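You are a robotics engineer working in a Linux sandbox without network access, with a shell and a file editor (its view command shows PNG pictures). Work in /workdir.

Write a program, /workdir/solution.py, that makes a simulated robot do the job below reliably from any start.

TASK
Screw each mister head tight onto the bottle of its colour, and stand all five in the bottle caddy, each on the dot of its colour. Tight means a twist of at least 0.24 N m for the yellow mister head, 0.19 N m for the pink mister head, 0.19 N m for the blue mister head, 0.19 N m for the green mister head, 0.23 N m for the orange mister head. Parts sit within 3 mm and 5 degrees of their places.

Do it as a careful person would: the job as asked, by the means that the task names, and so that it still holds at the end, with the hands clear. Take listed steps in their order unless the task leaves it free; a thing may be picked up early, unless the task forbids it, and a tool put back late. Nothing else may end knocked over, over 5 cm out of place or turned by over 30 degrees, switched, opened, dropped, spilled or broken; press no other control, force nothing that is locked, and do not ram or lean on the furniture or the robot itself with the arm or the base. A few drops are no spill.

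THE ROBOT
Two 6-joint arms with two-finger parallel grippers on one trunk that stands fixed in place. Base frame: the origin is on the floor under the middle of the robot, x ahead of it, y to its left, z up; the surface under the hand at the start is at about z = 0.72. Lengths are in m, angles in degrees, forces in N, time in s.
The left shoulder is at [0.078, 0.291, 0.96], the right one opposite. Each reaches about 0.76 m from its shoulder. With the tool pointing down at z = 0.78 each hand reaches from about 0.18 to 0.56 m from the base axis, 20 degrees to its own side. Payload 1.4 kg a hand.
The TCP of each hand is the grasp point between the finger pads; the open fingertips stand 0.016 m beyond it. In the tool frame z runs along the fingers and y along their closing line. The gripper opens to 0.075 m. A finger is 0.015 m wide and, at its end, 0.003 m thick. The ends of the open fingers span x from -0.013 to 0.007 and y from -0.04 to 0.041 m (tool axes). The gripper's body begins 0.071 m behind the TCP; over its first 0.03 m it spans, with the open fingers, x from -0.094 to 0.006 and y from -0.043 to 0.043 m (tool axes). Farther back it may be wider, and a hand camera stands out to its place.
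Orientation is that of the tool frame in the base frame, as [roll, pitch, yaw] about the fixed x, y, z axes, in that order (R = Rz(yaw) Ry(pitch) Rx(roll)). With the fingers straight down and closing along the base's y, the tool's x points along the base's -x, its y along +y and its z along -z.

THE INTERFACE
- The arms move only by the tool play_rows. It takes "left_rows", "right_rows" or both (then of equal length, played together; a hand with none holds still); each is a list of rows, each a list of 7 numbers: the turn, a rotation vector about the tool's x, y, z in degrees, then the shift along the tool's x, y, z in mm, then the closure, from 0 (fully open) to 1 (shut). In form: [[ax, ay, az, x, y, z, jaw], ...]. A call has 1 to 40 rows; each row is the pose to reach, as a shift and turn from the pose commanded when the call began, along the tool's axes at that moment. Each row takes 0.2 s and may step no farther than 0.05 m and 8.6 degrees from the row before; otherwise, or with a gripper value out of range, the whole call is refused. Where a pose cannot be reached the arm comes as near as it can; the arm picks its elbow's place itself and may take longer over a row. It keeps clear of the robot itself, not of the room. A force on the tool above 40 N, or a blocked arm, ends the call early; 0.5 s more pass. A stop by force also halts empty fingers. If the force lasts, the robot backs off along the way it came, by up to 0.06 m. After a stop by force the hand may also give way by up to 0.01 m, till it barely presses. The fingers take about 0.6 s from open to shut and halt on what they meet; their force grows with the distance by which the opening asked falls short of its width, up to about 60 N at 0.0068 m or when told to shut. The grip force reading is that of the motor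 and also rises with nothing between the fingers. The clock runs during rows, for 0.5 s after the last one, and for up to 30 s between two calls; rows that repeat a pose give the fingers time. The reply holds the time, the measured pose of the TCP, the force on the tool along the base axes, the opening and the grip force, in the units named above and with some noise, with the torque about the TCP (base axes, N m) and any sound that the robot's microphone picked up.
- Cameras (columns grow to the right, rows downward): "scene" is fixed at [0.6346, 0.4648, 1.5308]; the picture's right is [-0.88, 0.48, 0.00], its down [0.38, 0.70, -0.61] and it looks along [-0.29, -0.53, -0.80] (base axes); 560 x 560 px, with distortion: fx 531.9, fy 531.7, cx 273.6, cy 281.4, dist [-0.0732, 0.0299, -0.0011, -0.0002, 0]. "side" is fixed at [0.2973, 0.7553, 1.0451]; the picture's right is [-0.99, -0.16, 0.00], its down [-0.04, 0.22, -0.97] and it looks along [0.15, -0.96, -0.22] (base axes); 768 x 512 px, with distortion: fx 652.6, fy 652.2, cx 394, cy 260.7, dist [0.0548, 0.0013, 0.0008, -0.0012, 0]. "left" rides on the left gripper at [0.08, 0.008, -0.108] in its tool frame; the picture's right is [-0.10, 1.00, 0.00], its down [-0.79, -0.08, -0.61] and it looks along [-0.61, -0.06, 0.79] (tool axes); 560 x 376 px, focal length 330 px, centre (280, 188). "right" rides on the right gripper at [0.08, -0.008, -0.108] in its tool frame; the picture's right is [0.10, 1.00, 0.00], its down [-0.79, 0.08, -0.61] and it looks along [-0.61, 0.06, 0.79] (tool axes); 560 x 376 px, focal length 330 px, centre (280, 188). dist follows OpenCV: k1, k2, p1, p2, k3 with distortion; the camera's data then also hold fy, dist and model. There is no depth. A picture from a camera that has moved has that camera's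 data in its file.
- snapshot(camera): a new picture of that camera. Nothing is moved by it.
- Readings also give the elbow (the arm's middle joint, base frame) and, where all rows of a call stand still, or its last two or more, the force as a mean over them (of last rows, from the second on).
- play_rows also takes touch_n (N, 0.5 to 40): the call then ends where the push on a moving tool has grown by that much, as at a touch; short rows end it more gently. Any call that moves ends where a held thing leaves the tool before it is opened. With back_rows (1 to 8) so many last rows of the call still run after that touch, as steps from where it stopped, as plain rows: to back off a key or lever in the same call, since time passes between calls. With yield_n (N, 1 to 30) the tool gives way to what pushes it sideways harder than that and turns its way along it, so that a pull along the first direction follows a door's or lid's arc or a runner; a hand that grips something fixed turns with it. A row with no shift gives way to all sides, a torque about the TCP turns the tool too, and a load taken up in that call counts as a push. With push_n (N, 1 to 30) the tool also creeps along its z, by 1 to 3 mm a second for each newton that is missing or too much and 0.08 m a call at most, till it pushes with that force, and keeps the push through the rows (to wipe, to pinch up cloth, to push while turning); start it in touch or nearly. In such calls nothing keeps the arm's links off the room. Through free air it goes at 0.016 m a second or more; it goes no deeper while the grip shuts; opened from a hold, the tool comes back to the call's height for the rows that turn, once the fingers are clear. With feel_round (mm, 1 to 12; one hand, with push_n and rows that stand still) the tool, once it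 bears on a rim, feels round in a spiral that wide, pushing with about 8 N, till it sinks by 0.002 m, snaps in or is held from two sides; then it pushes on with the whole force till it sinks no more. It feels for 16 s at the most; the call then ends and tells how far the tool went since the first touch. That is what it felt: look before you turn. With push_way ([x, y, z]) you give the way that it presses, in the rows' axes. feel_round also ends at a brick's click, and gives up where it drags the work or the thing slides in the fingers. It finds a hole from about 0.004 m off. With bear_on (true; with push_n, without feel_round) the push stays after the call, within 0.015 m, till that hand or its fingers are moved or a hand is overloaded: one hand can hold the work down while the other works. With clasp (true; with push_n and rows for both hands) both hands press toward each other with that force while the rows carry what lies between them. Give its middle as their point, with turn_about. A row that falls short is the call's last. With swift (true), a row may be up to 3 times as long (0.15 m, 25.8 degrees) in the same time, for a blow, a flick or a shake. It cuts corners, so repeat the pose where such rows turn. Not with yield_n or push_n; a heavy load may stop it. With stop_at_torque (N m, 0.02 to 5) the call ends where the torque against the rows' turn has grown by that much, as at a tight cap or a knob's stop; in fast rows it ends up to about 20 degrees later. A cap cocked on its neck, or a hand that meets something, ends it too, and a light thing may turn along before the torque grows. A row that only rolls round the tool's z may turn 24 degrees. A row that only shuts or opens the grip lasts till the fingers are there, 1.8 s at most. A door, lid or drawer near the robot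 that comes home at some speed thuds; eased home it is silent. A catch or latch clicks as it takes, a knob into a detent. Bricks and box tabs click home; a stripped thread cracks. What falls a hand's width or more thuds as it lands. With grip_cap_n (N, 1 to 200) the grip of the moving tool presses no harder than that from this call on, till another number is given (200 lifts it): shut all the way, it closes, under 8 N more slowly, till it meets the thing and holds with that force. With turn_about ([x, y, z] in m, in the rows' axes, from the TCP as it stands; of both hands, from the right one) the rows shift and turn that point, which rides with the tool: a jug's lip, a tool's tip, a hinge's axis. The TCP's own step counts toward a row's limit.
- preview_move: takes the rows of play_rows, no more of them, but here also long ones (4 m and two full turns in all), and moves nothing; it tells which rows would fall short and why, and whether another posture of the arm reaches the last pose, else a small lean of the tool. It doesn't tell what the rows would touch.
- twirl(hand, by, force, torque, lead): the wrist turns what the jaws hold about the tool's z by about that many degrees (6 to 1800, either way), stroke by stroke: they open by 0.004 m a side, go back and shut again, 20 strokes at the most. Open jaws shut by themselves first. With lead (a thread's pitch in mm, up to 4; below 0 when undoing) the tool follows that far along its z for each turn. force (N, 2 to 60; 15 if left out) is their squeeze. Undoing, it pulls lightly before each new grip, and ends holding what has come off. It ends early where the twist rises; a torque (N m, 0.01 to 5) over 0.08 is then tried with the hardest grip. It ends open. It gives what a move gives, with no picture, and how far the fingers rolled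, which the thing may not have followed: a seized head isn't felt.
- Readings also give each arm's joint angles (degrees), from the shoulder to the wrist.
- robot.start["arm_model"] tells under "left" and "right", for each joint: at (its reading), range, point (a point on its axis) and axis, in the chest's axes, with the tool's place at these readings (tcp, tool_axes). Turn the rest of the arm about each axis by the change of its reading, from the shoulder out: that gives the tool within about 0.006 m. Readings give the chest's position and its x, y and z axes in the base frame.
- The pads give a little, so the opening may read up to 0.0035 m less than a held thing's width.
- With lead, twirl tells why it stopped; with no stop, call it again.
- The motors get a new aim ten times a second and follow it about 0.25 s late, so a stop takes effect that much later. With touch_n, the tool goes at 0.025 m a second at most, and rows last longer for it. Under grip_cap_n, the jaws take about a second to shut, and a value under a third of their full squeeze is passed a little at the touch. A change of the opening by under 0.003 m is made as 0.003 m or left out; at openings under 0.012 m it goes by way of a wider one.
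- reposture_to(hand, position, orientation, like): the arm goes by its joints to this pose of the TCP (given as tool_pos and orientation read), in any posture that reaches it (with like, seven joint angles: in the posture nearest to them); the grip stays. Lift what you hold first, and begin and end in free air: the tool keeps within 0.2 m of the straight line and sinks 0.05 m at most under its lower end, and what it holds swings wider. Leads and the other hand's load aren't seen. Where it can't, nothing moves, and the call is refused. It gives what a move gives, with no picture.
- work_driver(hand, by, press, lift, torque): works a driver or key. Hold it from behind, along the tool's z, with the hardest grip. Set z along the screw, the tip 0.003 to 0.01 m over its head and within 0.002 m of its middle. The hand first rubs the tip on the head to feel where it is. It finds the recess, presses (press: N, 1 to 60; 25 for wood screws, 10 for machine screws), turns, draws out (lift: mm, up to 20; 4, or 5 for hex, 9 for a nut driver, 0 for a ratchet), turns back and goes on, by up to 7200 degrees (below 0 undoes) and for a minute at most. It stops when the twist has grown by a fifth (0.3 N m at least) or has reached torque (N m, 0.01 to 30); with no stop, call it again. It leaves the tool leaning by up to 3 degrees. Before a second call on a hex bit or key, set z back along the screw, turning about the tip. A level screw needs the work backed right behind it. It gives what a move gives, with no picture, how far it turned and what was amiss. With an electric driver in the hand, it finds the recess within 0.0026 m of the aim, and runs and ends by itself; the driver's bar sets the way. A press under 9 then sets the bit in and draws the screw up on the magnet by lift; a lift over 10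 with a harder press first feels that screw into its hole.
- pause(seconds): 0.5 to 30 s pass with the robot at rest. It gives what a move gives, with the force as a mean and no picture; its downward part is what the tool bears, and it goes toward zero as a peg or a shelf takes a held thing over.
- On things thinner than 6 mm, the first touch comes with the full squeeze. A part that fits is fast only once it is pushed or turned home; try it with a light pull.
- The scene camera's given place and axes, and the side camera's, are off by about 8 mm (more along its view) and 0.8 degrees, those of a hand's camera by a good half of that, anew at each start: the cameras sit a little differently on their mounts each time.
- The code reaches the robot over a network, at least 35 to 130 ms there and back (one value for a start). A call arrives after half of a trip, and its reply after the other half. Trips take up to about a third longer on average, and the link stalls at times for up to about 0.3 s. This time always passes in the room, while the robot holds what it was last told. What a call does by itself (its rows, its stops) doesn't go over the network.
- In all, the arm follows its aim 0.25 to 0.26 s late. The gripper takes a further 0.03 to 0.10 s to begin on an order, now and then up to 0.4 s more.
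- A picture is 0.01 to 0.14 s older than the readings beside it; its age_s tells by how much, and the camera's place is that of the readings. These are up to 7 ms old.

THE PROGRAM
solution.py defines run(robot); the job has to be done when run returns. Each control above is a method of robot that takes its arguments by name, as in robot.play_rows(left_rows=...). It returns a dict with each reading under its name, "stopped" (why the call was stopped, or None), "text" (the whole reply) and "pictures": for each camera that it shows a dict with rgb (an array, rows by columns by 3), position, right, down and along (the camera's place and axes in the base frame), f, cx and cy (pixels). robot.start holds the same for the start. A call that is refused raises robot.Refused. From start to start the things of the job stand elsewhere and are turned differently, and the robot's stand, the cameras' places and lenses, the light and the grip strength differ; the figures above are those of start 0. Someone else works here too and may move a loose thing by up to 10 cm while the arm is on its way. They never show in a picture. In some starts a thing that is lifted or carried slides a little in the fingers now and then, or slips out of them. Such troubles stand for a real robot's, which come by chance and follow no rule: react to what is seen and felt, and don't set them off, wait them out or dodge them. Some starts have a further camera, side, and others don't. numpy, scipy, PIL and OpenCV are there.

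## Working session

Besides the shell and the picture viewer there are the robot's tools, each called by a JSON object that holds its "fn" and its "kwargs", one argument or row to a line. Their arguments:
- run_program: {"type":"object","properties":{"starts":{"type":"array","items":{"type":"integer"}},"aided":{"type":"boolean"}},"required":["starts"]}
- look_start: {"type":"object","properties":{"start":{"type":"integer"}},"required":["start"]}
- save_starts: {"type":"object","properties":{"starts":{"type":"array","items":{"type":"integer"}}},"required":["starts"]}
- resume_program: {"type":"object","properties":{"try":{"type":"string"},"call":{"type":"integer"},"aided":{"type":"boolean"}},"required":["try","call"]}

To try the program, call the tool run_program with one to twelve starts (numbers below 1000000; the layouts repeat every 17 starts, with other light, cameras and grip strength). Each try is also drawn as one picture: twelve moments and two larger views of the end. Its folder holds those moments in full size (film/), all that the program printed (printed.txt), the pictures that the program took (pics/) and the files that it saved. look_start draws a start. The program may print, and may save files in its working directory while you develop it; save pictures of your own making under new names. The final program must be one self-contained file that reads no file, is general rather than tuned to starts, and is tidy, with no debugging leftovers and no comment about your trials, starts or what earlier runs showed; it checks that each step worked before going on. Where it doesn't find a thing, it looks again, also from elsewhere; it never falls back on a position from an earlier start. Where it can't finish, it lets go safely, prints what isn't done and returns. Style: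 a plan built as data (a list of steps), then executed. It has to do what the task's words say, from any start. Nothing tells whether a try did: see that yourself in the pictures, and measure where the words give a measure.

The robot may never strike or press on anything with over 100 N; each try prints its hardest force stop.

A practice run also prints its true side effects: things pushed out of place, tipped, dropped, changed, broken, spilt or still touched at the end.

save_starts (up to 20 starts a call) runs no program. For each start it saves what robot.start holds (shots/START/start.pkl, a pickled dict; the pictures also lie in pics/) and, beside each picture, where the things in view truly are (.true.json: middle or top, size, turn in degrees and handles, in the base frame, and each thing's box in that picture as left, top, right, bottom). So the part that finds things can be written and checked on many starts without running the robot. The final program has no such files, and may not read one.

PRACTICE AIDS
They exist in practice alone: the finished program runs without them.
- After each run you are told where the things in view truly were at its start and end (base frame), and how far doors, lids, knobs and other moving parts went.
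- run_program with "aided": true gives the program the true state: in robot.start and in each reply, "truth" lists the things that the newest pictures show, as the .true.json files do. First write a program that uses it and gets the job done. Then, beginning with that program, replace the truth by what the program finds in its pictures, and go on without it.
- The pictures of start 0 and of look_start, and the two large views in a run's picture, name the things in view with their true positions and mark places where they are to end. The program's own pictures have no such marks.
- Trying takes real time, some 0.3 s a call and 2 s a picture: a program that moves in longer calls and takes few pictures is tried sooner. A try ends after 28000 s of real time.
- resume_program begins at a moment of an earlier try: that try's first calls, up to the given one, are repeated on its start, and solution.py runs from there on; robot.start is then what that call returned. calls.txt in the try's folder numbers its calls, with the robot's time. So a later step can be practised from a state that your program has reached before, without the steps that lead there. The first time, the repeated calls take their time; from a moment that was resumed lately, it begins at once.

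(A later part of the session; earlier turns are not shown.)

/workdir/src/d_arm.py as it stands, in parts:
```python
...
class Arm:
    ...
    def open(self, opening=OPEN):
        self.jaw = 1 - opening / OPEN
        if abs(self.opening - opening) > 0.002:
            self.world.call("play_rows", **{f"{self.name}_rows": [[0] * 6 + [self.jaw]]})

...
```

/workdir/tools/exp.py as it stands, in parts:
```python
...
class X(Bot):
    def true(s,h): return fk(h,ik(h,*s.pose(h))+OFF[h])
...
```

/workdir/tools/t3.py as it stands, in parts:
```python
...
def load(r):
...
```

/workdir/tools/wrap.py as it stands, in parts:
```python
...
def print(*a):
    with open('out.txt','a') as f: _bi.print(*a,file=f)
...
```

```bash
cd /workdir; cat src/d_arm.py src/e_world.py
```

```text
# ---------------------------------------------------------------- moving

OPEN = 0.075
ROW_SHIFT, ROW_TURN, ROWS_PER_CALL = 0.03, 7.5, 22
UP = shift(z=1.0) - np.eye(4)    # pose + h * UP is the pose raised by h


def count_rows(poses, stride):
    """How many rows of at most this stride a smooth path through the poses needs."""
    steps = step_between(poses[:-1], poses[1:])
    longest = np.maximum(norm(steps[:, :3], axis=1) / stride, norm(steps[:, 3:], axis=1) / ROW_TURN).max()
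    return max(1, math.ceil(longest * len(steps)))


class Arm:
    """One arm with its hand and camera. Its poses and joint angles are true ones, not readings."""

    def __init__(self, world, name):
        self.world, self.name, self.side = world, name, 1 if name == "left" else -1
        self.given_mount = inv(self.read_pose()) @ camera_pose(world.reply["pictures"][name])
        self.calibration, self.white = np.zeros(12), None
        self.jaw = float(np.clip(1 - self.opening / OPEN, 0, 1))
        self.load = self.grip = None    # the thing held, and the tool's pose in that thing's frame
        self.home = shift(0.25, 0.4 * self.side, 0.98) @ pointing(0)

    def reading(self, key):
        return np.array(self.world.reply[f"{self.name}_{key}"])

    def read_pose(self):
        return make_pose(self.reading("tool_pos"), Rotation.from_euler("xyz", self.reading("orientation"), True))

    @property
    def other(self):
        return self.world.right if self.side == 1 else self.world.left

    @property
    def opening(self):
        return float(self.reading("gripper_width"))

    @property
    def offsets(self):
        return self.calibration[:6]

    @property
    def mount(self):
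        return moved(self.given_mount, self.calibration[6:])

    def joints(self, tool=None):
        return solve_joints(self.side, self.read_pose()) + self.offsets if tool is None \
            else solve_joints(self.side, tool)

    def pose(self, joints=None):
        return link_poses(self.side, self.joints() if joints is None else joints)[-1]

    def margin(self, joints):
        return joint_margin(joints - self.offsets)

    def balls(self, joints, opening=None, loaded=True):
        """Balls (centre and radius) round the hand, the links and the load."""
        *links, tool = link_poses(self.side, joints)
        groups = [(tool, hand_balls(self.opening if opening is None else opening)), *zip(links, LINK_BALLS)]
        if loaded and self.load:
            groups.append((tool @ inv(self.grip), self.load.shape.balls))
        return np.concatenate([placed_balls(pose, balls) for pose, balls in groups], -2)

    def clearance(self, joints, opening=None, ignore=(), loaded=True):
        balls = self.balls(joints, opening, loaded)
        hand = balls[..., :len(hand_balls(0)), :]
        return np.minimum.reduce([self.world.room_for(balls, (*ignore, self.load)),
                                  ball_distance(balls, self.other.balls(self.other.joints())),
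                                  (hand[..., 2] - hand[..., 3]).min(-1) - TABLE - 0.03])

    def play(self, poses, hold=0, **options):
        """Leads the tool through the poses, a row each; returns why it was stopped, or None."""
        readings = self.pose(self.joints(poses) - self.offsets)
        chunks = np.array_split(readings, math.ceil(len(readings) / ROWS_PER_CALL))
        for chunk in chunks:
            steps = step_between(np.eye(4), inv(self.read_pose()) @ chunk)
            rows = np.c_[steps[:, 3:], 1000 * steps[:, :3], np.full(len(steps), self.jaw)].tolist()
            rows += rows[-1:] * hold * (chunk is chunks[-1])
            stopped = self.world.call("play_rows", **{f"{self.name}_rows": rows}, **options)
            if stopped:
                return stopped
        return None

    def follow(self, poses, hold=0, **options):
        stopped = self.play(poses, hold, **options)
        if self.load and self.opening < 0.008:
            thing = self.release()
            raise Trouble(f"{thing} slipped out of the {self.name} hand", "sort out")
        if stopped:
            raise Trouble(f"the {self.name} arm was stopped: {stopped}")

    def line(self, goal, stride=0.015, hold=0, **options):
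        """A straight move; rows are `stride` apart at most."""
        if self.margin(self.joints(goal)) < -6:
            raise Trouble(f"the {self.name} arm cannot reach that far")
        start = self.pose()
        step, count = step_between(start, goal), count_rows(np.array([start, goal]), stride)
        self.follow(np.array([moved(start, step * (i + 1) / count) for i in range(count)]), hold, **options)

    def settle(self, goal, tolerance=0.0008):
        """Takes out what sag and friction leave of a move."""
        for _ in range(3):
            error = step_between(self.pose(), goal)
            if norm(error[:3]) < tolerance and norm(error[3:]) < 1.2:
                return
            self.line(goal, 0.004)

    def turn_about(self, axis, degrees, feed=0.0, stride=ROW_TURN, **options):
        """Turns the tool about the z of the pose `axis` and moves it along that by `feed`."""
        shares = np.linspace(0, 1, math.ceil(abs(degrees) / stride) + 1)[1:]
        screw = turn(Z, degrees * shares) @ shift(z=feed * shares)
        return self.play(axis @ screw @ inv(axis) @ self.pose(), **options)

    def routes(self, goal):
        """Ways to the goal as lists of joint angles, the plainest first."""
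        start, first, last = self.pose(), self.joints(), self.joints(goal)
        yield [first, last]
        for height in (0.86, 0.9, 0.94, 0.98, 1.01):
            leave, arrive = (self.joints(pose + max(0, height - pose[2, 3]) * UP) for pose in (start, goal))
            yield from ([first, leave, last], [first, arrive, last], [first, leave, arrive, last])
        dice = np.random.default_rng(0)
        for spread in np.linspace(5, 45, 150):
            detour = dice.normal(0, spread, (2, 6))
            yield [first, first + (last - first) * 0.2 + detour[0], last + (first - last) * 0.2 + detour[1], last]

    def travel(self, goal):
        """A move through free air that keeps clear of the things, the trunk and the other arm."""
        ends = self.clearance(np.array([self.joints(), self.joints(goal)]))
        least_margin = min(1, self.margin(self.joints()), self.margin(self.joints(goal))) - 0.5
        best, best_lack = None, -0.014
        for route in self.routes(goal):
            path = np.vstack([np.linspace(a, b, 2 + int(abs(b - a).max() / 3)) for a, b in zip(route, route[1:])])
            if self.margin(path).min() < least_margin:
                continue
            walked = np.r_[0, np.cumsum(norm(np.diff(self.pose(path)[:, :3, 3], axis=0), axis=1))]
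            wanted = np.minimum(0.02, np.minimum(ends[0] + 0.1 * walked, ends[1] + 0.1 * (walked[-1] - walked)))
            lack = (self.clearance(path) - wanted).min()
            if lack > best_lack:
                best, best_lack = route, lack
            if lack > -0.001:
                break
        if best is None or self.margin(best[-1]) < -6:
            raise Trouble(f"the {self.name} arm finds no free way")
        legs = [np.linspace(a, b, 1 + count_rows(self.pose(np.linspace(a, b, 12)), ROW_SHIFT))[1:]
                for a, b in zip(best, best[1:]) if abs(b - a).max() > 0.05]
        if legs:
            self.follow(self.pose(np.vstack(legs)))

    def park(self):
        if norm(step_between(self.pose(), self.home) / ([0.02] * 3 + [8] * 3)) > 1:
            self.travel(self.home)

    def open(self, opening=OPEN):
        self.jaw = 1 - opening / OPEN
        if abs(self.opening - opening) > 0.002:
            self.world.call("play_rows", **{f"{self.name}_rows": [[0] * 6 + [self.jaw]]})

    def shut(self, force):
        self.jaw = 1.0
        self.world.call("play_rows", **{f"{self.name}_rows": [[0] * 6 + [1.0]] * 2}, grip_cap_n=force)

    def hold(self, thing):
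        self.load, self.grip = thing, inv(thing.pose) @ self.pose()
        thing.holder, thing.slack = self, IN_HAND

    def release(self):
        thing, self.load, self.grip = self.load, None, None
        thing.holder, thing.slack = None, PERCHED if thing.kind == "head" else ON_TABLE
        return thing

    def view(self):
        picture = self.world.robot.snapshot(camera=self.name)["pictures"][self.name]
        return View(self, picture, self.other)

    def watch(self, point, avoid=()):
        """Goes where the camera sees the point well, and from another side than the directions `avoid`."""
        heading, slant, distance = (a.ravel() for a in np.meshgrid(np.arange(-180, 180, 15), (22, 34, 46, 58),
                                                                  (0.22, 0.27, 0.33), indexing="ij"))
        rays = pointing(heading, slant)[:, :3, 2]
        tools = pointing(heading, slant - 22)
        tools[:, :3, 3] = point - rays * distance[:, None] - tools[:, :3, :3] @ self.mount[:3, 3]
        joints = self.joints(tools)
        rating = np.minimum(self.margin(joints) / 10, 1)
        usable = rating > 0.3
        rating[usable] = np.minimum(rating[usable], self.clearance(joints[usable]) / 0.04)
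        sight = point - rays[:, None] * np.linspace(0.04, 0.2, 9)[:, None]
        sight = np.concatenate([sight, np.broadcast_to(np.linspace(0.035, 0.01, 9)[:, None], sight.shape[:2] + (1,))], -1)
        free = ball_distance(sight, self.other.balls(self.other.joints(), loaded=False))
        rating += np.minimum(free, 0) * 20 - distance - abs(slant - 36) / 200 - 5 * (rating < 0.4)
        for direction in avoid:
            rating -= 0.5 * np.maximum(rays @ direction, 0) ** 2
        self.travel(tools[rating.argmax()])
        return rays[rating.argmax()]


# ---------------------------------------------------------------- knowing where things are

# Tool poses (x, y, z, heading, pitch, roll) that cover the table and turn every joint far enough to calibrate it.
SCAN = {"left": [(0.27, 0.34, 0.98, -110, -10, 5), (0.35, 0.21, 0.98, -65, 5, 15), (0.32, -0.01, 1.03, -135, -25, 30),
                 (0.40, -0.05, 0.97, -85, 30, -10), (0.30, -0.04, 1.00, 50, -10, -5),
                 (0.38, 0.05, 0.99, 50, -25, -25), (0.43, 0.18, 0.95, 90, 10, -5), (0.36, 0.18, 0.98, 0, 15, 0)],
        "right": [(0.28, -0.19, 0.96, -30, -15, 15), (0.38, -0.14, 0.95, -10, 35, -30), (0.31, 0.03, 0.96, 5, 10, 30),
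                  (0.44, -0.09, 0.95, 50, 5, -15), (0.39, 0.00, 0.99, 110, 5, -15), (0.45, -0.07, 0.96, 120, 5, -10),
                  (0.30, -0.18, 0.96, 100, -25, -30)]}
UNEXPLORED = np.array([[0.55, 0, 0.79, 0.4, 0.6, 0.08, 0.01]])


class World:
    """The robot, its latest readings and what is known of the things on the table."""

    def __init__(self, robot):
        self.robot, self.reply = robot, robot.start
        self.left, self.right = Arm(self, "left"), Arm(self, "right")
        self.arms = (self.left, self.right)
        self.things, self.cells = {}, {}
        self.fixed_blocks = np.vstack([TRUNK, UNEXPLORED])

    @property
    def caddy(self):
        return self.things["caddy", None]

    def add(self, thing):
        self.things[thing.kind, thing.colour] = thing
        return thing

    def call(self, control, **arguments):
        """Runs a control, keeps its readings and returns why it was stopped, or None."""
        try:
            self.reply = getattr(self.robot, control)(**arguments)
        except self.robot.Refused as refusal:
            raise Trouble(f"a move was refused: {refusal}") from refusal
        for arm in self.arms:
            if arm.load:
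                arm.load.pose = arm.pose() @ inv(arm.grip)
        return self.reply["stopped"]

    def room_for(self, balls, ignore=()):
        """The least gap between sets of balls (..., n, 4) and whatever stands still."""
        centres = balls[..., :3]
        distance = block_distance(self.fixed_blocks, centres)
        for thing in self.things.values():
            if thing not in ignore and not thing.holder:
                local = apply(inv(thing.pose), centres)
                near = norm(local, axis=-1) < 0.22
                distance[near] = np.minimum(distance[near], block_distance(thing.shape.blocks, local[near]))
        return (distance - balls[..., 3]).min(-1)

    def scan(self, arm, offset=(0, 0, 0)):
        views = []
        arm.other.park()
        arm.open()
        for *position, heading, pitch, roll in SCAN[arm.name]:
            pose = shift(*np.add(position, offset)) @ pointing(heading, pitch) @ turn(X, -roll)
            if arm.margin(arm.joints(pose)) > 3:
                arm.travel(pose)
                views.append(arm.view())
        return views

    def survey(self):
        """Finds all things and calibrates both arms and their cameras."""
        views = []
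        for offset in ((0, 0, 0), (0.05, 0, -0.01), (-0.04, 0, 0.02)):
            for arm in self.arms:
                views += self.scan(arm, offset)
                arm.white = white_point([view.rgb for view in views if view.arm is arm])
            for view in views:
                view.develop()
            self.discover(views)
            seen = fit(views, list(self.things.values()), (60, 24, 8), calibrate=True)
            self.things = {key: thing for key, thing in self.things.items() if thing in seen}
            if len(seen) == 2 * len(TIGHT) + 1:
                break
        if ("caddy", None) not in self.things:
            raise Trouble("the caddy was not found")
        posts = [POST + [*thing.xy, TABLE, 0, 0, 0, 0] for thing in self.things.values() if thing.kind == "head"]
        self.fixed_blocks = np.vstack([TRUNK, *posts])
        return views

    def discover(self, views):
        """Adds each missing thing where most of the views agree on it."""
        if ("caddy", None) not in self.things:
            score, pose, cells = max((caddy_candidate(view, list(TIGHT)) for view in views), key=lambda c: c[0])
            if score > MATCHED:
                self.cells = cells
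                self.add(Thing("caddy", None, caddy_shape(cells), pose))
        for colour in TIGHT:
            for thing in (Thing("bottle", colour, bottle_shape(colour), None),
                          Thing("head", colour, head_shape(colour), None, PERCHED)):
                if (thing.kind, colour) in self.things:
                    continue
                found = [c for view in views for c in candidates(view, thing) if c[0] > MATCHED]
                if found:
                    scores, poses = (np.array(column) for column in zip(*found))
                    agree = norm(poses[:, None, :2, 3] - poses[:, :2, 3], axis=2) < 0.04
                    agree &= abs(wrap(yaw_of(poses)[:, None] - yaw_of(poses))) < 40
                    thing.pose = poses[(agree @ (scores - 0.45) ** 2 + 0.1 * scores).argmax()]
                    self.add(thing)

    def look(self, *arms):
        """Takes a picture with each arm and brings the things in them up to date; returns those seen."""
        views = [arm.view() for arm in arms]
        for view in views:
            view.develop()
        things = list(self.things.values())
        seen = fit(views, things, (28, 8))
        believed = {thing: thing.pose for thing in things if thing not in seen and not thing.holder}
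        if [thing for thing in believed if self.find_again(views, thing)]:
            seen = fit(views, things, (14, 6))
            for thing in set(believed) - seen:
                thing.pose = believed[thing]
        for arm in self.arms:
            if arm.load in seen:
                arm.grip = inv(arm.load.pose) @ arm.pose()
        return seen

    def find_again(self, views, thing):
        """Searches the views for a thing that is not where it was, and moves it there if it is found."""
        if thing.kind == "caddy":
            return False
        found = [c for view in views for c in candidates(view, thing, near=thing.xy)]
        score, pose = max(found, key=lambda c: c[0], default=(0, None))
        if score > 0.62:
            thing.pose = pose
        return score > 0.62
```

```bash
cd /workdir; for f in tools/wrap.py tools/fake2.py tools/dev.py tools/t2.py tools/t3.py tools/t4.py tools/t5.py tools/t6.py; do echo "== $f"; cat $f; done; tail -20 solution.py | head -0; ls runs; ls runs/012_start103 runs/012_start103/pics | head -50
```

```text
== tools/wrap.py


import pickle as _pk, builtins as _bi, threading as _th, os as _os, traceback as _tb, time as _tm
def print(*a):
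    with open('out.txt','a') as f: _bi.print(*a,file=f)
class _Rec:
    def __init__(s,robot): s.robot=robot;s.start=robot.start;s.Refused=robot.Refused;s.n=0;s.f=open('rec.pkl','wb');_pk.dump(robot.start,s.f);s.truth={t['name']:t for t in robot.start.get('truth') or []}
    def __getattr__(s,name):
        def f(**k):
            r=getattr(s.robot,name)(**k);s.n+=1;_pk.dump((name,k,r),s.f);s.f.flush()
            s.truth.update({t['name']:t for t in r.get('truth') or []})
            if r.get('stopped'): print('   ',s.n,'stopped:',r['stopped'][:110])
            return r
        return f
_run=run
def run(robot):
    global REC
    t=_th.Timer(1500,lambda:_os._exit(3));t.daemon=True;t.start()
    REC=_Rec(robot);t0=_tm.time()
    try: _run(REC)
    except Exception: print(_tb.format_exc());raise
    finally: print('calls',REC.n,'real',round(_tm.time()-t0),'cpu',round(_tm.process_time()));t.cancel()
== tools/fake2.py
import os
os.environ['OMP_NUM_THREADS']=os.environ['OPENBLAS_NUM_THREADS']='1'
import sys,pickle,importlib.util,numpy as np
from scipy.spatial.transform import Rotation as Rot
class Fake:
    class Refused(Exception): pass
    def __init__(s,k):
        s.start=pickle.load(open(f'/workdir/shots/{k}/start.pkl','rb'));s.r=dict(s.start);s.n=0
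    def play_rows(s,**k):
        s.r=dict(s.r);s.n+=1
        for h in('left','right'):
            if h+'_rows' in k:
                rows=np.array(k[h+'_rows'],float);assert len(rows)<=40
                Rs=Rot.from_rotvec(np.vstack([[0,0,0],rows[:,:3]]),degrees=True);assert np.degrees((Rs[:-1].inv()*Rs[1:]).magnitude()).max()<8.6
                assert np.linalg.norm(np.diff(np.vstack([[0,0,0],rows[:,3:6]]),axis=0),axis=1).max()<50
                w=rows[-1];R=Rot.from_euler('xyz',s.r[h+'_orientation'],degrees=True)
                s.r[h+'_tool_pos']=list(np.array(s.r[h+'_tool_pos'])+R.apply(w[3:6])/1000);s.r[h+'_orientation']=list((R*Rot.from_rotvec(np.radians(w[:3]))).as_euler('xyz',degrees=True))
                print(h,len(rows),np.round(s.r[h+'_tool_pos'],3))
        return s.r
    def snapshot(s,camera): s.n+=1;return dict(stopped=None,pictures={camera:s.start['pictures'][camera]})
if __name__=='__main__':
    os.makedirs('/tmp/fk',exist_ok=True);os.chdir('/tmp/fk')
    sp=importlib.util.spec_from_file_location('solution','/workdir/solution.py');m=importlib.util.module_from_spec(sp);sp.loader.exec_module(m)
    f=Fake(int(sys.argv[1]));m.run(f);print('calls',f.n)
== tools/dev.py
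import os,sys,glob,pickle,time,json
os.environ['OMP_NUM_THREADS']=os.environ['OPENBLAS_NUM_THREADS']='1'
for _f in sorted(glob.glob('/workdir/src/[a-z]_*.py')): exec(compile(open(_f).read(),_f,'exec'))
cv2.setNumThreads(1)
np.set_printoptions(precision=4,suppress=True,linewidth=190)
def rundir(r): return glob.glob(f'/workdir/runs/{r}*')[0]
def records(r):
    f=open(rundir(r)+'/rec.pkl','rb');out=[]
    for _ in range(5000):
        try: out.append(pickle.load(f))
        except Exception: break
    return out[0],out[1:]
class End(BaseException): pass
class Replay:
    class Refused(Exception): pass
    def __init__(s,r,stop=None):
        s.start,s.rec=records(r);s.n=0;s.stop=stop;s.truth={t['name']:t for t in s.start.get('truth') or []}
    def __getattr__(s,name):
        def f(**k):
            if s.n>=len(s.rec) or s.n==s.stop: raise End('end')
            nm,a,r=s.rec[s.n];s.n+=1
            if nm!=name: raise End(f'mismatch at {s.n}: {nm} {name}')
            s.truth.update({t['name']:t for t in r.get('truth') or []})
            return r
        return f
def grid(ims,n,path='/workdir/out/a.png',scale=1):
    ims=list(ims);h=max(i.shape[0] for i in ims);w=max(i.shape[1] for i in ims)
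    ims=[cv2.copyMakeBorder(i,0,h-i.shape[0],0,w-i.shape[1],0) for i in ims]
    while len(ims)%n: ims.append(np.zeros_like(ims[0]))
    g=np.vstack([np.hstack(ims[i:i+n]) for i in range(0,len(ims),n)])
    if scale!=1: g=cv2.resize(g,None,fx=scale,fy=scale,interpolation=cv2.INTER_AREA if scale<1 else cv2.INTER_CUBIC)
    cv2.imwrite(path,g)
def bgr(rgb,t=None,gain=1.15):
    im=np.ascontiguousarray(np.clip(rgb[:,:,::-1]*gain,0,255).astype(np.uint8))
    if t is not None: cv2.putText(im,str(t),(5,368),0,.6,(0,255,255),2)
    return im
def overlay(view,things,t=None,fingers=False):
    im=bgr(view.rgb,t)
    for th in things:
        for p in th.shape.parts:
            if p.colour and view.shows(p,th.pose):
                for u in part_outline(view,p,th.pose)[:,3:5]: cv2.circle(im,tuple((u*16).astype(int)),12,(0,0,255),-1,cv2.LINE_AA,4)
    if fingers:
        m=view.open_to(np.array([0,0,-5.]));im[cv2.Canny((m*255).astype(np.uint8),50,100)>0]=(255,255,0)
    return im
def true_xy(truth,th):
    t=truth.get('bottle caddy' if th.kind=='caddy' else f'{th.colour} mister '+('head' if th.kind=='head' else 'bottle'))
    if t is None: return np.full(2,np.nan),np.nan
    c=np.array(t['centre'][:2]);y=t['yaw']
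    if th.kind=='head': c=c+turn(Z,y)[:2,0]*.012;y+=180
    return c,y
== tools/t2.py
exec(open('/workdir/tools/dev.py').read())
def survey(r):
    rb=Replay(r);w=World(rb);views=[];t0=time.time()
    for arm in w.arms:
        views+=w.scan(arm);arm.white=white_point([v.rgb for v in views if v.arm is arm])
    for v in views: v.develop()
    t1=time.time();w.discover(views);t2=time.time()
    e0={k:(th.xy-true_xy(rb.truth,th)[0])*1000 for k,th in w.things.items()}
    seen=fit(views,list(w.things.values()),(60,24,8),calibrate=True);t3=time.time()
    print(r,'time %.1f %.1f %.1f'%(t1-t0,t2-t1,t3-t2),'found',len(w.things),'seen',len(seen),'first err',[int(norm(e)) for e in e0.values()])
    E=np.array([(th.xy-true_xy(rb.truth,th)[0])*1000 for th in w.things.values()])
    print('    err',norm(E,axis=1).round(1),'mean',E.mean(0).round(1),'yaw',[int(wrap(yaw_of(th.pose)-true_xy(rb.truth,th)[1])) for th in w.things.values() if th.kind!='bottle'])
    for a in w.arms: print('    ',a.name,(a.calibration*([1]*6+[1000]*3+[1]*3)).round(1),a.white.round())
    return w,views
if __name__=='__main__':
    for r in sys.argv[1:] or sorted(os.listdir('/workdir/runs'))[10:20]: w,views=survey(r)
    grid([overlay(v,w.things.values(),i,True) for i,v in enumerate(views)],4,scale=.75)
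== tools/t3.py
exec(open('/workdir/tools/dev.py').read())
def load(r):
    rb=Replay(r);w=World(rb);views=[]
    for arm in w.arms:
        views+=w.scan(arm);arm.white=white_point([v.rgb for v in views if v.arm is arm])
    for v in views: v.develop()
    w.cells={'green':CELLS[3],'orange':CELLS[5],'yellow':CELLS[0],'pink':CELLS[1],'blue':CELLS[2]}
    for th in [Thing('caddy',None,caddy_shape(w.cells),None)]+[t for c in TIGHT for t in(Thing('bottle',c,bottle_shape(c),None),Thing('head',c,head_shape(c),None,PERCHED))]:
        xy,yaw=true_xy(rb.truth,th);th.pose=standing(xy,yaw,TABLE+COLLAR_IN_STAND*(th.kind=='head'));w.add(th)
    return rb,w,views
if __name__=='__main__':
  for r in sys.argv[1:]:
    rb,w,views=load(r);T=list(w.things.values())
    print([x[2]['pictures'][x[1]['camera']].get('age_s') for x in rb.rec if x[0]=='snapshot'])
    for th in T: th.slack=th.slack*[.05,.05,1,1,1,1]
    for k in range(3):
        if k==1:
            for th in T: th.slack=th.slack*[200,200,1,1,1,1]
        seen=fit(views,T,(60,24,8) if k==0 else (8,),calibrate=True)
        E=np.array([(th.xy-true_xy(rb.truth,th)[0])*1000 for th in T]);print('    err',norm(E,axis=1).round(1),'mean',E.mean(0).round(1))
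        for a in w.arms: print('    ',a.name,(a.calibration*([1]*6+[1000]*3+[1]*3)).round(1),a.white.round())
        if k==0: print(np.array([v.play for v in views]).round(2).T)
    grid([overlay(v,w.things.values(),i,True) for i,v in enumerate(views)],4,scale=.75)
== tools/t4.py
__name__='x'
exec(open('/workdir/tools/t3.py').read())
out={}
for r in sorted(os.listdir('/workdir/runs'))[10:20]:
    rb,w,views=load(r);T=list(w.things.values())
    for th in T: th.slack=th.slack*[.03,.03,1,1,1,1]
    PLAY_SLACK[:]=.3;fit(views,T,(60,24,8),calibrate=True)
    PLAY_SLACK[:]=3;fit(views,T,(5,),calibrate=False)
    for v in views:
        H=np.zeros((6,6));n=0
        for s in edge_sightings(v,T,set(T),3):
            W=apply(s.thing.pose,s.points);L=apply(v.to_camera,W);pull=(np.c_[s.normals,-(s.normals*L[:,:2]).sum(1)/L[:,2]]*v.focal/L[:,2:])@v.camera[:3,:3].T
            J=np.c_[pull,np.radians(np.cross(W-v.eye,pull))];H+=J.T@J/1.5**2;n+=len(W)
        out.setdefault((r[-3:],v.arm.side),[]).append((v.joints,v.arm.given_mount,v.camera,H,v.arm.calibration))
pickle.dump(out,open('/workdir/out/cams.pkl','wb'))
for key in [('108',1),('108',-1),('103',1)]:
    print(key)
    for q,m,C,H,cal in out[key]:
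        T0=link_poses(key[1],q)[-1];T1=C@inv(moved(m,cal[6:]));e=step_between(T0,T1);R=T0[:3,:3]
        print(q.round(),'base',(e*([1000]*3+[1]*3)).round(1),'tool',(R.T@e[:3]*1000).round(1),(R.T@e[3:]).round(1),'sd',(np.sqrt(np.diag(inv(H)))[:3]*1000).max().round(1))
== tools/t5.py
exec(open('/workdir/tools/dev.py').read())
D=pickle.load(open('/workdir/out/cams.pkl','rb'))
def design(side,q,m,cal):
    T=link_poses(side,q+cal[:6]);C=T[-1]@moved(m,cal[6:]);Jq=step_between(C,link_poses(side,q+cal[:6]+.01*np.eye(6))[-1]@moved(m,cal[6:])).T/.01
    B={'off':(Jq,2.),'mount':(np.kron(np.eye(2),T[-1][:3,:3]),[.006]*3+[.4]*3),'base':(np.eye(6)[:,:3],.01),'scale':(Jq*(q-[30,15,90,65,90,0]),.02)}
    r=C[:3,3]-[.06,.3*side,.96];B['tilt']=(np.array([np.r_[np.radians(np.cross(e,r)),e] for e in np.eye(3)[:2]]).T,1.)
    z=np.zeros((3,3))
    B['upper']=(np.vstack([T[0][:3,:3],z]),.005);B['fore']=(np.vstack([T[1][:3,:3],z]),.005);B['wrist']=(np.vstack([T[2][:3,:3],z]),.005)
    tau=-Jq[2]*100;B['grav']=(Jq*tau,1.)
    B['sin']=(np.c_[Jq*np.sin(np.radians(q)),Jq*np.cos(np.radians(q))],1.)
    for j in range(6): B[f'scale{j+1}']=(B['scale'][0][:,j:j+1],.02);B[f'grav{j+1}']=(B['grav'][0][:,j:j+1],1.)
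    return C,Jq,B
def ev(names,play=np.full(6,.12),show=False,shared=()):
    tot=0;chi=0;n=0;S=[]
    for key,V in D.items():
        A=[];y=[];Cv=[];G=[]
        for q,m,Ct,H,cal in V:
            C,Jq,B=design(key[1],q,m,cal);y.append(step_between(C,Ct)+Jq@cal[:6]+B['mount'][0]@cal[6:])
            A.append(np.hstack([B[k][0]*B[k][1] for k in names]));Cv.append(inv(H)+Jq@np.diag(play**2)@Jq.T+np.diag([.0003]*3+[.03]*3)**2)
        from scipy.linalg import block_diag
        A=np.vstack(A);y=np.concatenate(y);N=block_diag(*Cv);K=N+A@A.T;a=np.linalg.solve(K,y)
        tot+=y@a+np.linalg.slogdet(K)[1];chi+=y@a;n+=len(y)
        if show: print(key,(A.T@a*np.concatenate([np.broadcast_to(B[k][1],B[k][0].shape[1])*np.where(np.array(B[k][1])<.03,1000,1) for k in names])).round(1),round(y@a))
    return round(tot),round(chi/n,2)
base=['off','mount']
if __name__=='__main__':
    print('base',ev(base))
    for k in ['base','scale','tilt','upper','fore','wrist','grav','sin']+[f'{a}{j}' for a in('scale','grav') for j in range(1,7)]: print(k,ev(base+[k]))
== tools/t6.py
__name__='x'
exec(open('/workdir/tools/t5.py').read())
b=['off','mount','base'];print(ev(b,show=True))
for k in ['scale','tilt','upper','fore','wrist','grav','sin']+[f'{a}{j}' for a in('scale','grav') for j in range(1,7)]: print(k,ev(b+[k])[0],end='; ')
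for j in range(6):
    print('\nplay',j+1,[ev(b,np.where(np.arange(6)==j,s,.12))[0] for s in(.02,.06,.2,.35)],end='')
002_start0
003_start0
004_start0
005_start0
006_start0
007_start0
008_start0
009_start0
010_start0
011_start0
012_start103
012_start104
012_start105
012_start106
012_start107
012_start108
012_start109
012_start110
012_start111
012_start112
runs/012_start103:
calls.txt
film
film.png
out.txt
pics
printed.txt
rec.pkl
solution.py

runs/012_start103/pics:
000_left.json
000_left.png
000_right.json
000_right.png
000_scene.json
000_scene.png
000_side.json
000_side.png
003_left.json
003_left.png
006_left.json
006_left.png
008_left.json
008_left.png
011_left.json
011_left.png
013_left.json
013_left.png
016_left.json
016_left.png
018_left.json
018_left.png
021_left.json
021_left.png
024_right.json
024_right.png
027_right.json
027_right.png
029_right.json
029_right.png
032_right.json
032_right.png
034_right.json
034_right.png
036_right.json
036_right.png
039_right.json
039_right.png
```

```bash
cd /workdir; cat tools/exp.py; for f in e5.py e6.py e7.py e8.py e9.py; do echo "== $f"; cat $f; done; cat runs/011_start0/printed.txt | tail -50
```

```text
OFF={'left':np.array([.51,1.19,-1.83,1.96,1.89,-3.04]),'right':np.array([.31,-1.28,2.69,-2.94,-.15,.43])}
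class X(Bot):
    def true(s,h): return fk(h,ik(h,*s.pose(h))+OFF[h])
    def read(s,h,p,R): return fk(h,ik(h,np.array(p),R)-OFF[h])
    def to(s,h,p,R=None,fix=0,**k):
        if R is None: R=s.true(h)[1]
        r=s.go(h,*s.read(h,p,R),**k)
        for i in range(fix):
            e=s.true(h)[0]-p
            if np.linalg.norm(e)<.0007: break
            r=s.go(h,*s.read(h,p,R))
        return r
    def rel(s,h,d=(0,0,0),w=(0,0,0),n=1,hold=0,**k):
        R=s.true(h)[1];d=R.T@np.array(d)*1000;w=R.T@np.array(w)
        rows=[[*map(float,w*i/n),*map(float,d*i/n),float(s.jaw[h])] for i in range(1,n+1)]
        r=s.call('play_rows',**{h+'_rows':rows+[rows[-1]]*hold},**k)
        if r['stopped']: print('  stopped:',r['stopped'])
        return r
    def tt(s,h,tag='',names=()):
        p,R=s.true(h);r=s.r
        print(s.n,tag,h[0],r['t'],(p*1000).round(1),Rot.from_matrix(R@DOWN).as_euler('ZYX',degrees=True).round(1),'F',r.get(h+'_mean force',r[h+'_contact_force']),'M',r[h+'_moment'],'w',r[h+'_gripper_width'],r[h+'_grip_force'],*[e for e in s.extra() if 'joints allow' not in e])
        for n in names:
            t=s.thing(n)
            if t: print('      ',n,t['centre'],t['yaw'],t['tilt'],t['foot_top_z'],{k:v for k,v in t.items() if k not in('name','centre','yaw','tilt','foot_top_z','size')} or '')
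YB,YH='yellow mister bottle','yellow mister head'
def axis_of(t):
    return np.array(t['centre'])+Rz(t['yaw'])[:,0]*.0125
def hb(b,tag,h='right'):
    H,B=b.thing(YH),b.thing(YB);p,R=b.true(h);r=b.r
    print(b.n,tag,(p*1000).round(1),Rot.from_matrix(R@DOWN).as_euler('ZYX',degrees=True).round(1),'F',r[h+'_contact_force'],'Mz',r[h+'_moment'][2],'| H',(axis_of(H)[:2]*1000).round(),H['foot_top_z'][1],H['tilt'],'B',B['centre'],B['tilt'],'yaw',H['yaw'],B['yaw'],'rel',(B['yaw']-H['yaw'])%360,r['stopped'] or '')

def jrows(b,h,q1,step=.04,turn=8):
    p0,R0=b.pose(h);q0=ik(h,p0,R0)
    for n in range(1,41):
        P=[fk(h,q0+(q1-q0)*i/n) for i in range(n+1)]
        if all(np.linalg.norm(a[0]-c[0])<step and np.linalg.norm(logR(a[1].T@c[1]))<turn for a,c in zip(P,P[1:])): break
    return [[*map(float,logR(R0.T@R)),*map(float,R0.T@(p-p0)*1000),float(b.jaw[h])] for p,R in P[1:]]
def jgo(b,h,p,R,jaw=None):
    if jaw is not None: b.jaw[h]=jaw
    r=b.call('play_rows',**{h+'_rows':jrows(b,h,ik(h,p,R)-OFF[h])})
    if r['stopped']: print('  stopped:',r['stopped'])
def conf(v,flip=0):
    c=np.array(v[:3])/1000;Rb=rv([v[3],v[4],0]);pr=c+Rb@[0,0,.084]
    return c,Rb@Rz(v[5])@Ry(-90)@DOWN@Rz(180*flip),pr,Rb
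def roll(b,h,a,n,hold=0,**k):
    rows=[[0,0,a*i/n,0,0,0,float(b.jaw[h])] for i in range(1,n+1)]
    r=b.call('play_rows',**{h+'_rows':rows+[rows[-1]]*hold},**k)
    if r['stopped']: print('  stopped:',r['stopped'])
    return r
def two(b,tag):
    r=b.r;out=[b.n,tag,r['t']]
    for h in('left','right'):
        p,R=b.true(h);out+=['|',h[0],(p*1000).round(1),'q6',r[h+'_joint angles'][6],'F',r.get(h+'_mean force',r[h+'_contact_force']),'M',(R.T@r[h+'_moment']).round(2),'w',r[h+'_gripper_width'],r[h+'_grip_force']]
    print(*out)
    H,B=b.thing(YH),b.thing(YB)
    if H and B: print('        H',H['centre'],H['yaw'],H['tilt'],'B',B['centre'],B['yaw'],B['tilt'])
== e5.py
def run(robot):
    watchdog(400);b=X(robot);b.jaw['right']=1
    b.snap('side')
    for k in range(4):
        b.grip('right',.45);hb(b,'open')
        b.rel('right',[0,0,.035],n=2)
        H=b.thing(YH);a=axis_of(H);y=(H['yaw']-50)%180+50
        if y>150: y-=180
        b.to('right',[*a[:2],.88],look(50));b.to('right',[*a[:2],.88],look(y));b.to('right',[*a[:2],H['foot_top_z'][1]-.01],fix=1)
        b.grip('right',1);hb(b,'grip')
        b.rel('right',hold=3,push_n=12);hb(b,'push')
        for i in range(4):
            b.rel('right',w=[0,0,-(y+40)/4],n=6,push_n=12);hb(b,'turn')
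        b.snap('side')
    b.save()
== e6.py
def run(robot):
    watchdog(400);b=X(robot);b.jaw['right']=1;b.jaw['left']=0
    p,R=b.true('right')
    b.to('right',p+[0,0,.10],step=.02);b.snap('side');two(b,'lift')
    v=[388,-54,970,31,-35,-94,36.];c,RL,pr,Rb=conf(v)
    jgo(b,'right',pr,Rb@Rz(v[6])@DOWN);roll(b,'right',-100,5);b.to('right',pr,Rb@Rz(v[6]+100)@DOWN,fix=1);b.snap('side');two(b,'air')
    jgo(b,'left',c-RL[:,2]*.08,RL);b.to('left',c-RL[:,2]*.08,RL,hold=2);b.snap('left');b.snap('side');b.snap('scene');two(b,'pre')
    b.to('left',c,RL,fix=1,step=.02);b.snap('left');b.snap('scene');two(b,'at')
    b.grip('left',1,grip_cap_n=40);b.snap('left');two(b,'grip')
    for i in range(5):
        roll(b,'right',40,4,stop_at_torque=.3);b.snap('left');two(b,'turn')
    b.snap('scene')
    b.save()
== e7.py
def run(robot):
    watchdog(400);b=X(robot);b.jaw['right']=1;b.jaw['left']=1
    b.grip('left',1,grip_cap_n=200)
    for i in range(16):
        r=roll(b,'right',5,1,hold=3);two(b,'turn')
        print('      ',*b.extra())
        if r['right_joint angles'][6]>114: break
    b.snap('left');b.snap('scene');two(b,'end')
    b.save()
== e8.py
def run(robot):
    watchdog(400);b=X(robot);b.jaw['right']=1;b.jaw['left']=1
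    b.grip('left',0);two(b,'open')
    v=[388,-54,970,31,-35,-94,36.];c,RL,pr,Rb=conf(v)
    b.to('left',c-Rb[:,2]*.018,RL,fix=1)
    roll(b,'right',-140,8);b.to('right',pr,fix=1);two(b,'back')
    b.grip('left',1,grip_cap_n=200);b.snap('left');two(b,'grip')
    for i in range(26):
        r=roll(b,'right',5,1,hold=3);two(b,'turn')
        print('      ',*[e for e in b.extra() if 'joints allow' not in e])
        if r['right_joint angles'][6]>114: break
    b.snap('left');b.snap('scene');two(b,'end')
    b.save()
== e9.py
def run(robot):
    w=World(robot)
    for arm in w.arms: w.scan(arm)
```

```bash
cd /workdir; ls shots shots/0 shots/0/pics; python - <<'E'
import json,glob,numpy as np
for k in range(17):
    T={}
    for f in glob.glob(f'shots/{k}/pics/*.true.json'):
        d=json.load(open(f))
        if k==0 and 'scene' in f: print(json.dumps(d)[:700])
        for t in (d if isinstance(d,list) else d.get('things',[])): T[t['name']]=t
    print(k,len(T),[n for n in T if 'mister' not in n])
E
```

```text
shots:
0
1
10
11
12
13
14
15
16
2
3
4
5
6
7
8
9

shots/0:
pics
start.pkl

shots/0/pics:
000_left.json
000_left.png
000_left.true.json
000_right.json
000_right.png
000_right.true.json
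000_scene.json
000_scene.png
000_scene.true.json
000_side.json
000_side.png
000_side.true.json
{"time_s": 0.0, "things": [{"name": "bottle caddy", "centre": [0.396, 0.046, 0.74], "size": [0.208, 0.14, 0.04], "yaw": -99.0, "tilt": 0, "foot_top_z": [0.72, 0.76], "box": [224, 281, 339, 408]}, {"name": "yellow mister bottle", "centre": [0.342, 0.258, 0.766], "size": [0.058, 0.058, 0.092], "yaw": -99.0, "tilt": 0, "foot_top_z": [0.72, 0.812], "box": [357, 400, 398, 446]}, {"name": "pink mister bottle", "centre": [0.544, 0.097, 0.766], "size": [0.058, 0.058, 0.092], "yaw": -114.0, "tilt": 0, "foot_top_z": [0.72, 0.812], "box": [194, 376, 232, 422]}, {"name": "blue mister bottle", "centre": [0.257, 0.256, 0.766], "size": [0.058, 0.058, 0.092], "yaw": -94.0, "tilt": 0, "foot_top_z": [0.72, 0.
0 16 ['bottle caddy', 'screen cloth', 'battery pack', 'white arcade button', 'drip stand', 'blue arcade button']
1 16 ['bottle caddy', 'battery pack', 'battery cover', 'blue arcade button', 'red arcade button', 'screen cloth']
2 16 ['bottle caddy', 'screen cloth', 'battery pack', 'drip stand', 'white arcade button', 'blue arcade button']
3 16 ['bottle caddy', 'battery pack', 'battery cover', 'screen cloth', 'blue arcade button', 'red arcade button']
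4 15 ['bottle caddy', 'drip stand', 'battery pack', 'white arcade button', 'blue arcade button']
5 16 ['bottle caddy', 'battery cover', 'battery pack', 'blue arcade button', 'red arcade button', 'screen cloth']
6 16 ['bottle caddy', 'battery cover', 'battery pack', 'blue arcade button', 'red arcade button', 'screen cloth']
7 16 ['bottle caddy', 'drip stand', 'battery pack', 'battery cover', 'blue arcade button', 'red arcade button']
8 16 ['bottle caddy', 'battery pack', 'screen cloth', 'white arcade button', 'blue arcade button', 'drip stand']
9 13 ['bottle caddy', 'drip stand', 'screen cloth']
10 16 ['bottle caddy', 'screen cloth', 'battery pack', 'white arcade button', 'drip stand', 'screen spray']
11 16 ['bottle caddy', 'drip stand', 'battery pack', 'battery cover', 'blue arcade button', 'red arcade button']
12 16 ['bottle caddy', 'screen cloth', 'battery pack', 'drip stand', 'white arcade button']
13 14 ['bottle caddy', 'screen cloth', 'drip stand', 'screen spray']
14 16 ['bottle caddy', 'screen cloth', 'battery pack', 'white arcade button', 'drip stand', 'blue arcade button']
15 16 ['bottle caddy', 'drip stand', 'battery pack', 'battery cover', 'blue arcade button', 'red arcade button']
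16 16 ['bottle caddy', 'drip stand', 'battery cover', 'battery pack', 'blue arcade button', 'red arcade button']
```

```bash
cd /workdir; python - <<'E'
import json,glob,numpy as np
for k in range(17):
    T={}
    for f in glob.glob(f'shots/{k}/pics/*.true.json'):
        for t in json.load(open(f))['things']: T[t['name']]=t
    print(k,'; '.join(f"{n.split()[0][:4]}{n.split()[-1][:3]} {t['centre'][0]:.2f},{t['centre'][1]:.2f},{t['foot_top_z'][1]:.2f}" for n,t in T.items() if 'mister' not in n))
    print('     heads',sorted((t['centre'][0],t['centre'][1]) for n,t in T.items() if 'head' in n))
E
```

```text
Traceback (most recent call last):
  File "<stdin>", line 6, in <module>
  File "<stdin>", line 6, in <genexpr>
KeyError: 'foot_top_z'
```

View /workdir/start0/pics/000_scene.png

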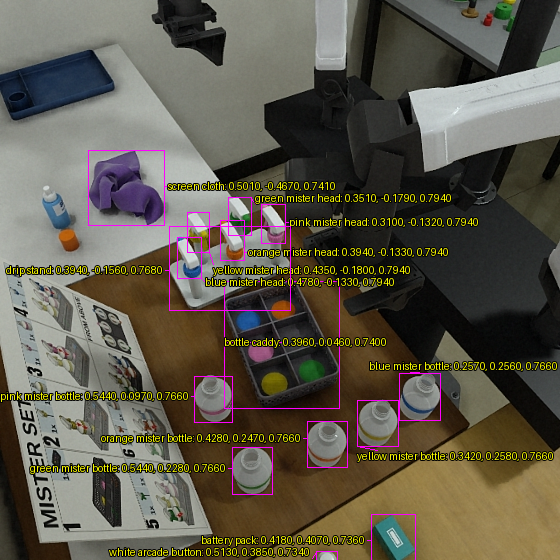

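```bash
cd /workdir; python - <<'E'
import json,glob,numpy as np
for k in range(17):
    T={}
    for f in glob.glob(f'shots/{k}/pics/*.true.json'):
        for t in json.load(open(f))['things']: T[t['name']]=t
    print(k,'; '.join(f"{n.split()[0][:4]}{n.split()[-1][:3]} {t['centre'][0]:.2f},{t['centre'][1]:.2f},{t['centre'][2]:.2f}" for n,t in T.items() if 'mister' not in n),'| far head',max((t['centre'][0],t['centre'][1]) for n,t in T.items() if 'head' in n))
E
```

```text
0 bottcad 0.40,0.05,0.74; screclo 0.50,-0.47,0.74; battpac 0.42,0.41,0.74; whitbut 0.51,0.39,0.73; dripsta 0.39,-0.16,0.77; bluebut 0.48,0.45,0.73 | far head (0.478, -0.133)
1 bottcad 0.44,0.04,0.74; battpac 0.42,0.41,0.74; battcov 0.41,0.50,0.73; bluebut 0.48,0.45,0.73; redbut 0.48,0.51,0.73; screclo 0.50,-0.47,0.74 | far head (0.519, -0.135)
2 bottcad 0.38,0.04,0.74; screclo 0.50,-0.47,0.74; battpac 0.42,0.41,0.74; dripsta 0.45,-0.16,0.77; whitbut 0.51,0.39,0.73; bluebut 0.48,0.45,0.73 | far head (0.528, -0.125)
3 bottcad 0.39,0.03,0.74; battpac 0.42,0.41,0.74; battcov 0.41,0.50,0.73; screclo 0.50,-0.47,0.74; bluebut 0.48,0.45,0.73; redbut 0.48,0.51,0.73 | far head (0.566, -0.159)
4 bottcad 0.40,0.04,0.74; dripsta 0.37,-0.17,0.77; battpac 0.42,0.41,0.74; whitbut 0.58,0.39,0.73; bluebut 0.48,0.45,0.73 | far head (0.455, -0.154)
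5 bottcad 0.38,0.05,0.74; battcov 0.41,0.50,0.73; battpac 0.42,0.41,0.74; bluebut 0.48,0.45,0.73; redbut 0.48,0.51,0.73; screclo 0.50,-0.47,0.74 | far head (0.568, -0.121)
6 bottcad 0.48,0.04,0.74; battcov 0.51,0.50,0.73; battpac 0.52,0.41,0.74; bluebut 0.58,0.45,0.73; redbut 0.58,0.51,0.73; screclo 0.60,-0.47,0.74 | far head (0.523, -0.119)
7 bottcad 0.40,0.05,0.74; dripsta 0.41,-0.16,0.77; battpac 0.42,0.41,0.74; battcov 0.41,0.50,0.73; bluebut 0.48,0.45,0.73; redbut 0.48,0.51,0.73 | far head (0.489, -0.129)
8 bottcad 0.39,0.04,0.74; battpac 0.42,0.41,0.74; screclo 0.50,-0.47,0.74; whitbut 0.51,0.39,0.73; bluebut 0.48,0.45,0.73; dripsta 0.46,-0.15,0.77 | far head (0.548, -0.132)
9 bottcad 0.41,0.04,0.74; dripsta 0.38,-0.16,0.77; screclo 0.50,-0.47,0.74 | far head (0.465, -0.132)
10 bottcad 0.39,0.04,0.74; screclo 0.50,-0.47,0.74; battpac 0.42,0.41,0.74; whitbut 0.51,0.39,0.73; dripsta 0.49,-0.17,0.77; screspr 0.65,-0.45,0.77 | far head (0.577, -0.151)
11 bottcad 0.43,0.05,0.74; dripsta 0.41,-0.16,0.77; battpac 0.42,0.41,0.74; battcov 0.41,0.50,0.73; bluebut 0.48,0.45,0.73; redbut 0.48,0.51,0.73 | far head (0.494, -0.152)
12 bottcad 0.41,0.05,0.74; screclo 0.50,-0.47,0.74; battpac 0.42,0.41,0.74; dripsta 0.42,-0.16,0.77; whitbut 0.51,0.39,0.73 | far head (0.504, -0.124)
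13 bottcad 0.39,0.04,0.74; screclo 0.50,-0.47,0.74; dripsta 0.48,-0.18,0.77; screspr 0.65,-0.45,0.77 | far head (0.56, -0.143)
14 bottcad 0.40,0.04,0.74; screclo 0.50,-0.47,0.74; battpac 0.42,0.41,0.74; whitbut 0.51,0.39,0.73; dripsta 0.44,-0.17,0.77; bluebut 0.48,0.45,0.73 | far head (0.526, -0.151)
15 bottcad 0.44,0.03,0.74; dripsta 0.39,-0.17,0.77; battpac 0.42,0.41,0.74; battcov 0.41,0.50,0.73; bluebut 0.48,0.45,0.73; redbut 0.48,0.51,0.73 | far head (0.468, -0.139)
16 bottcad 0.46,0.03,0.74; dripsta 0.33,-0.16,0.77; battcov 0.41,0.50,0.73; battpac 0.42,0.41,0.74; bluebut 0.48,0.45,0.73; redbut 0.48,0.51,0.73 | far head (0.415, -0.141)
```

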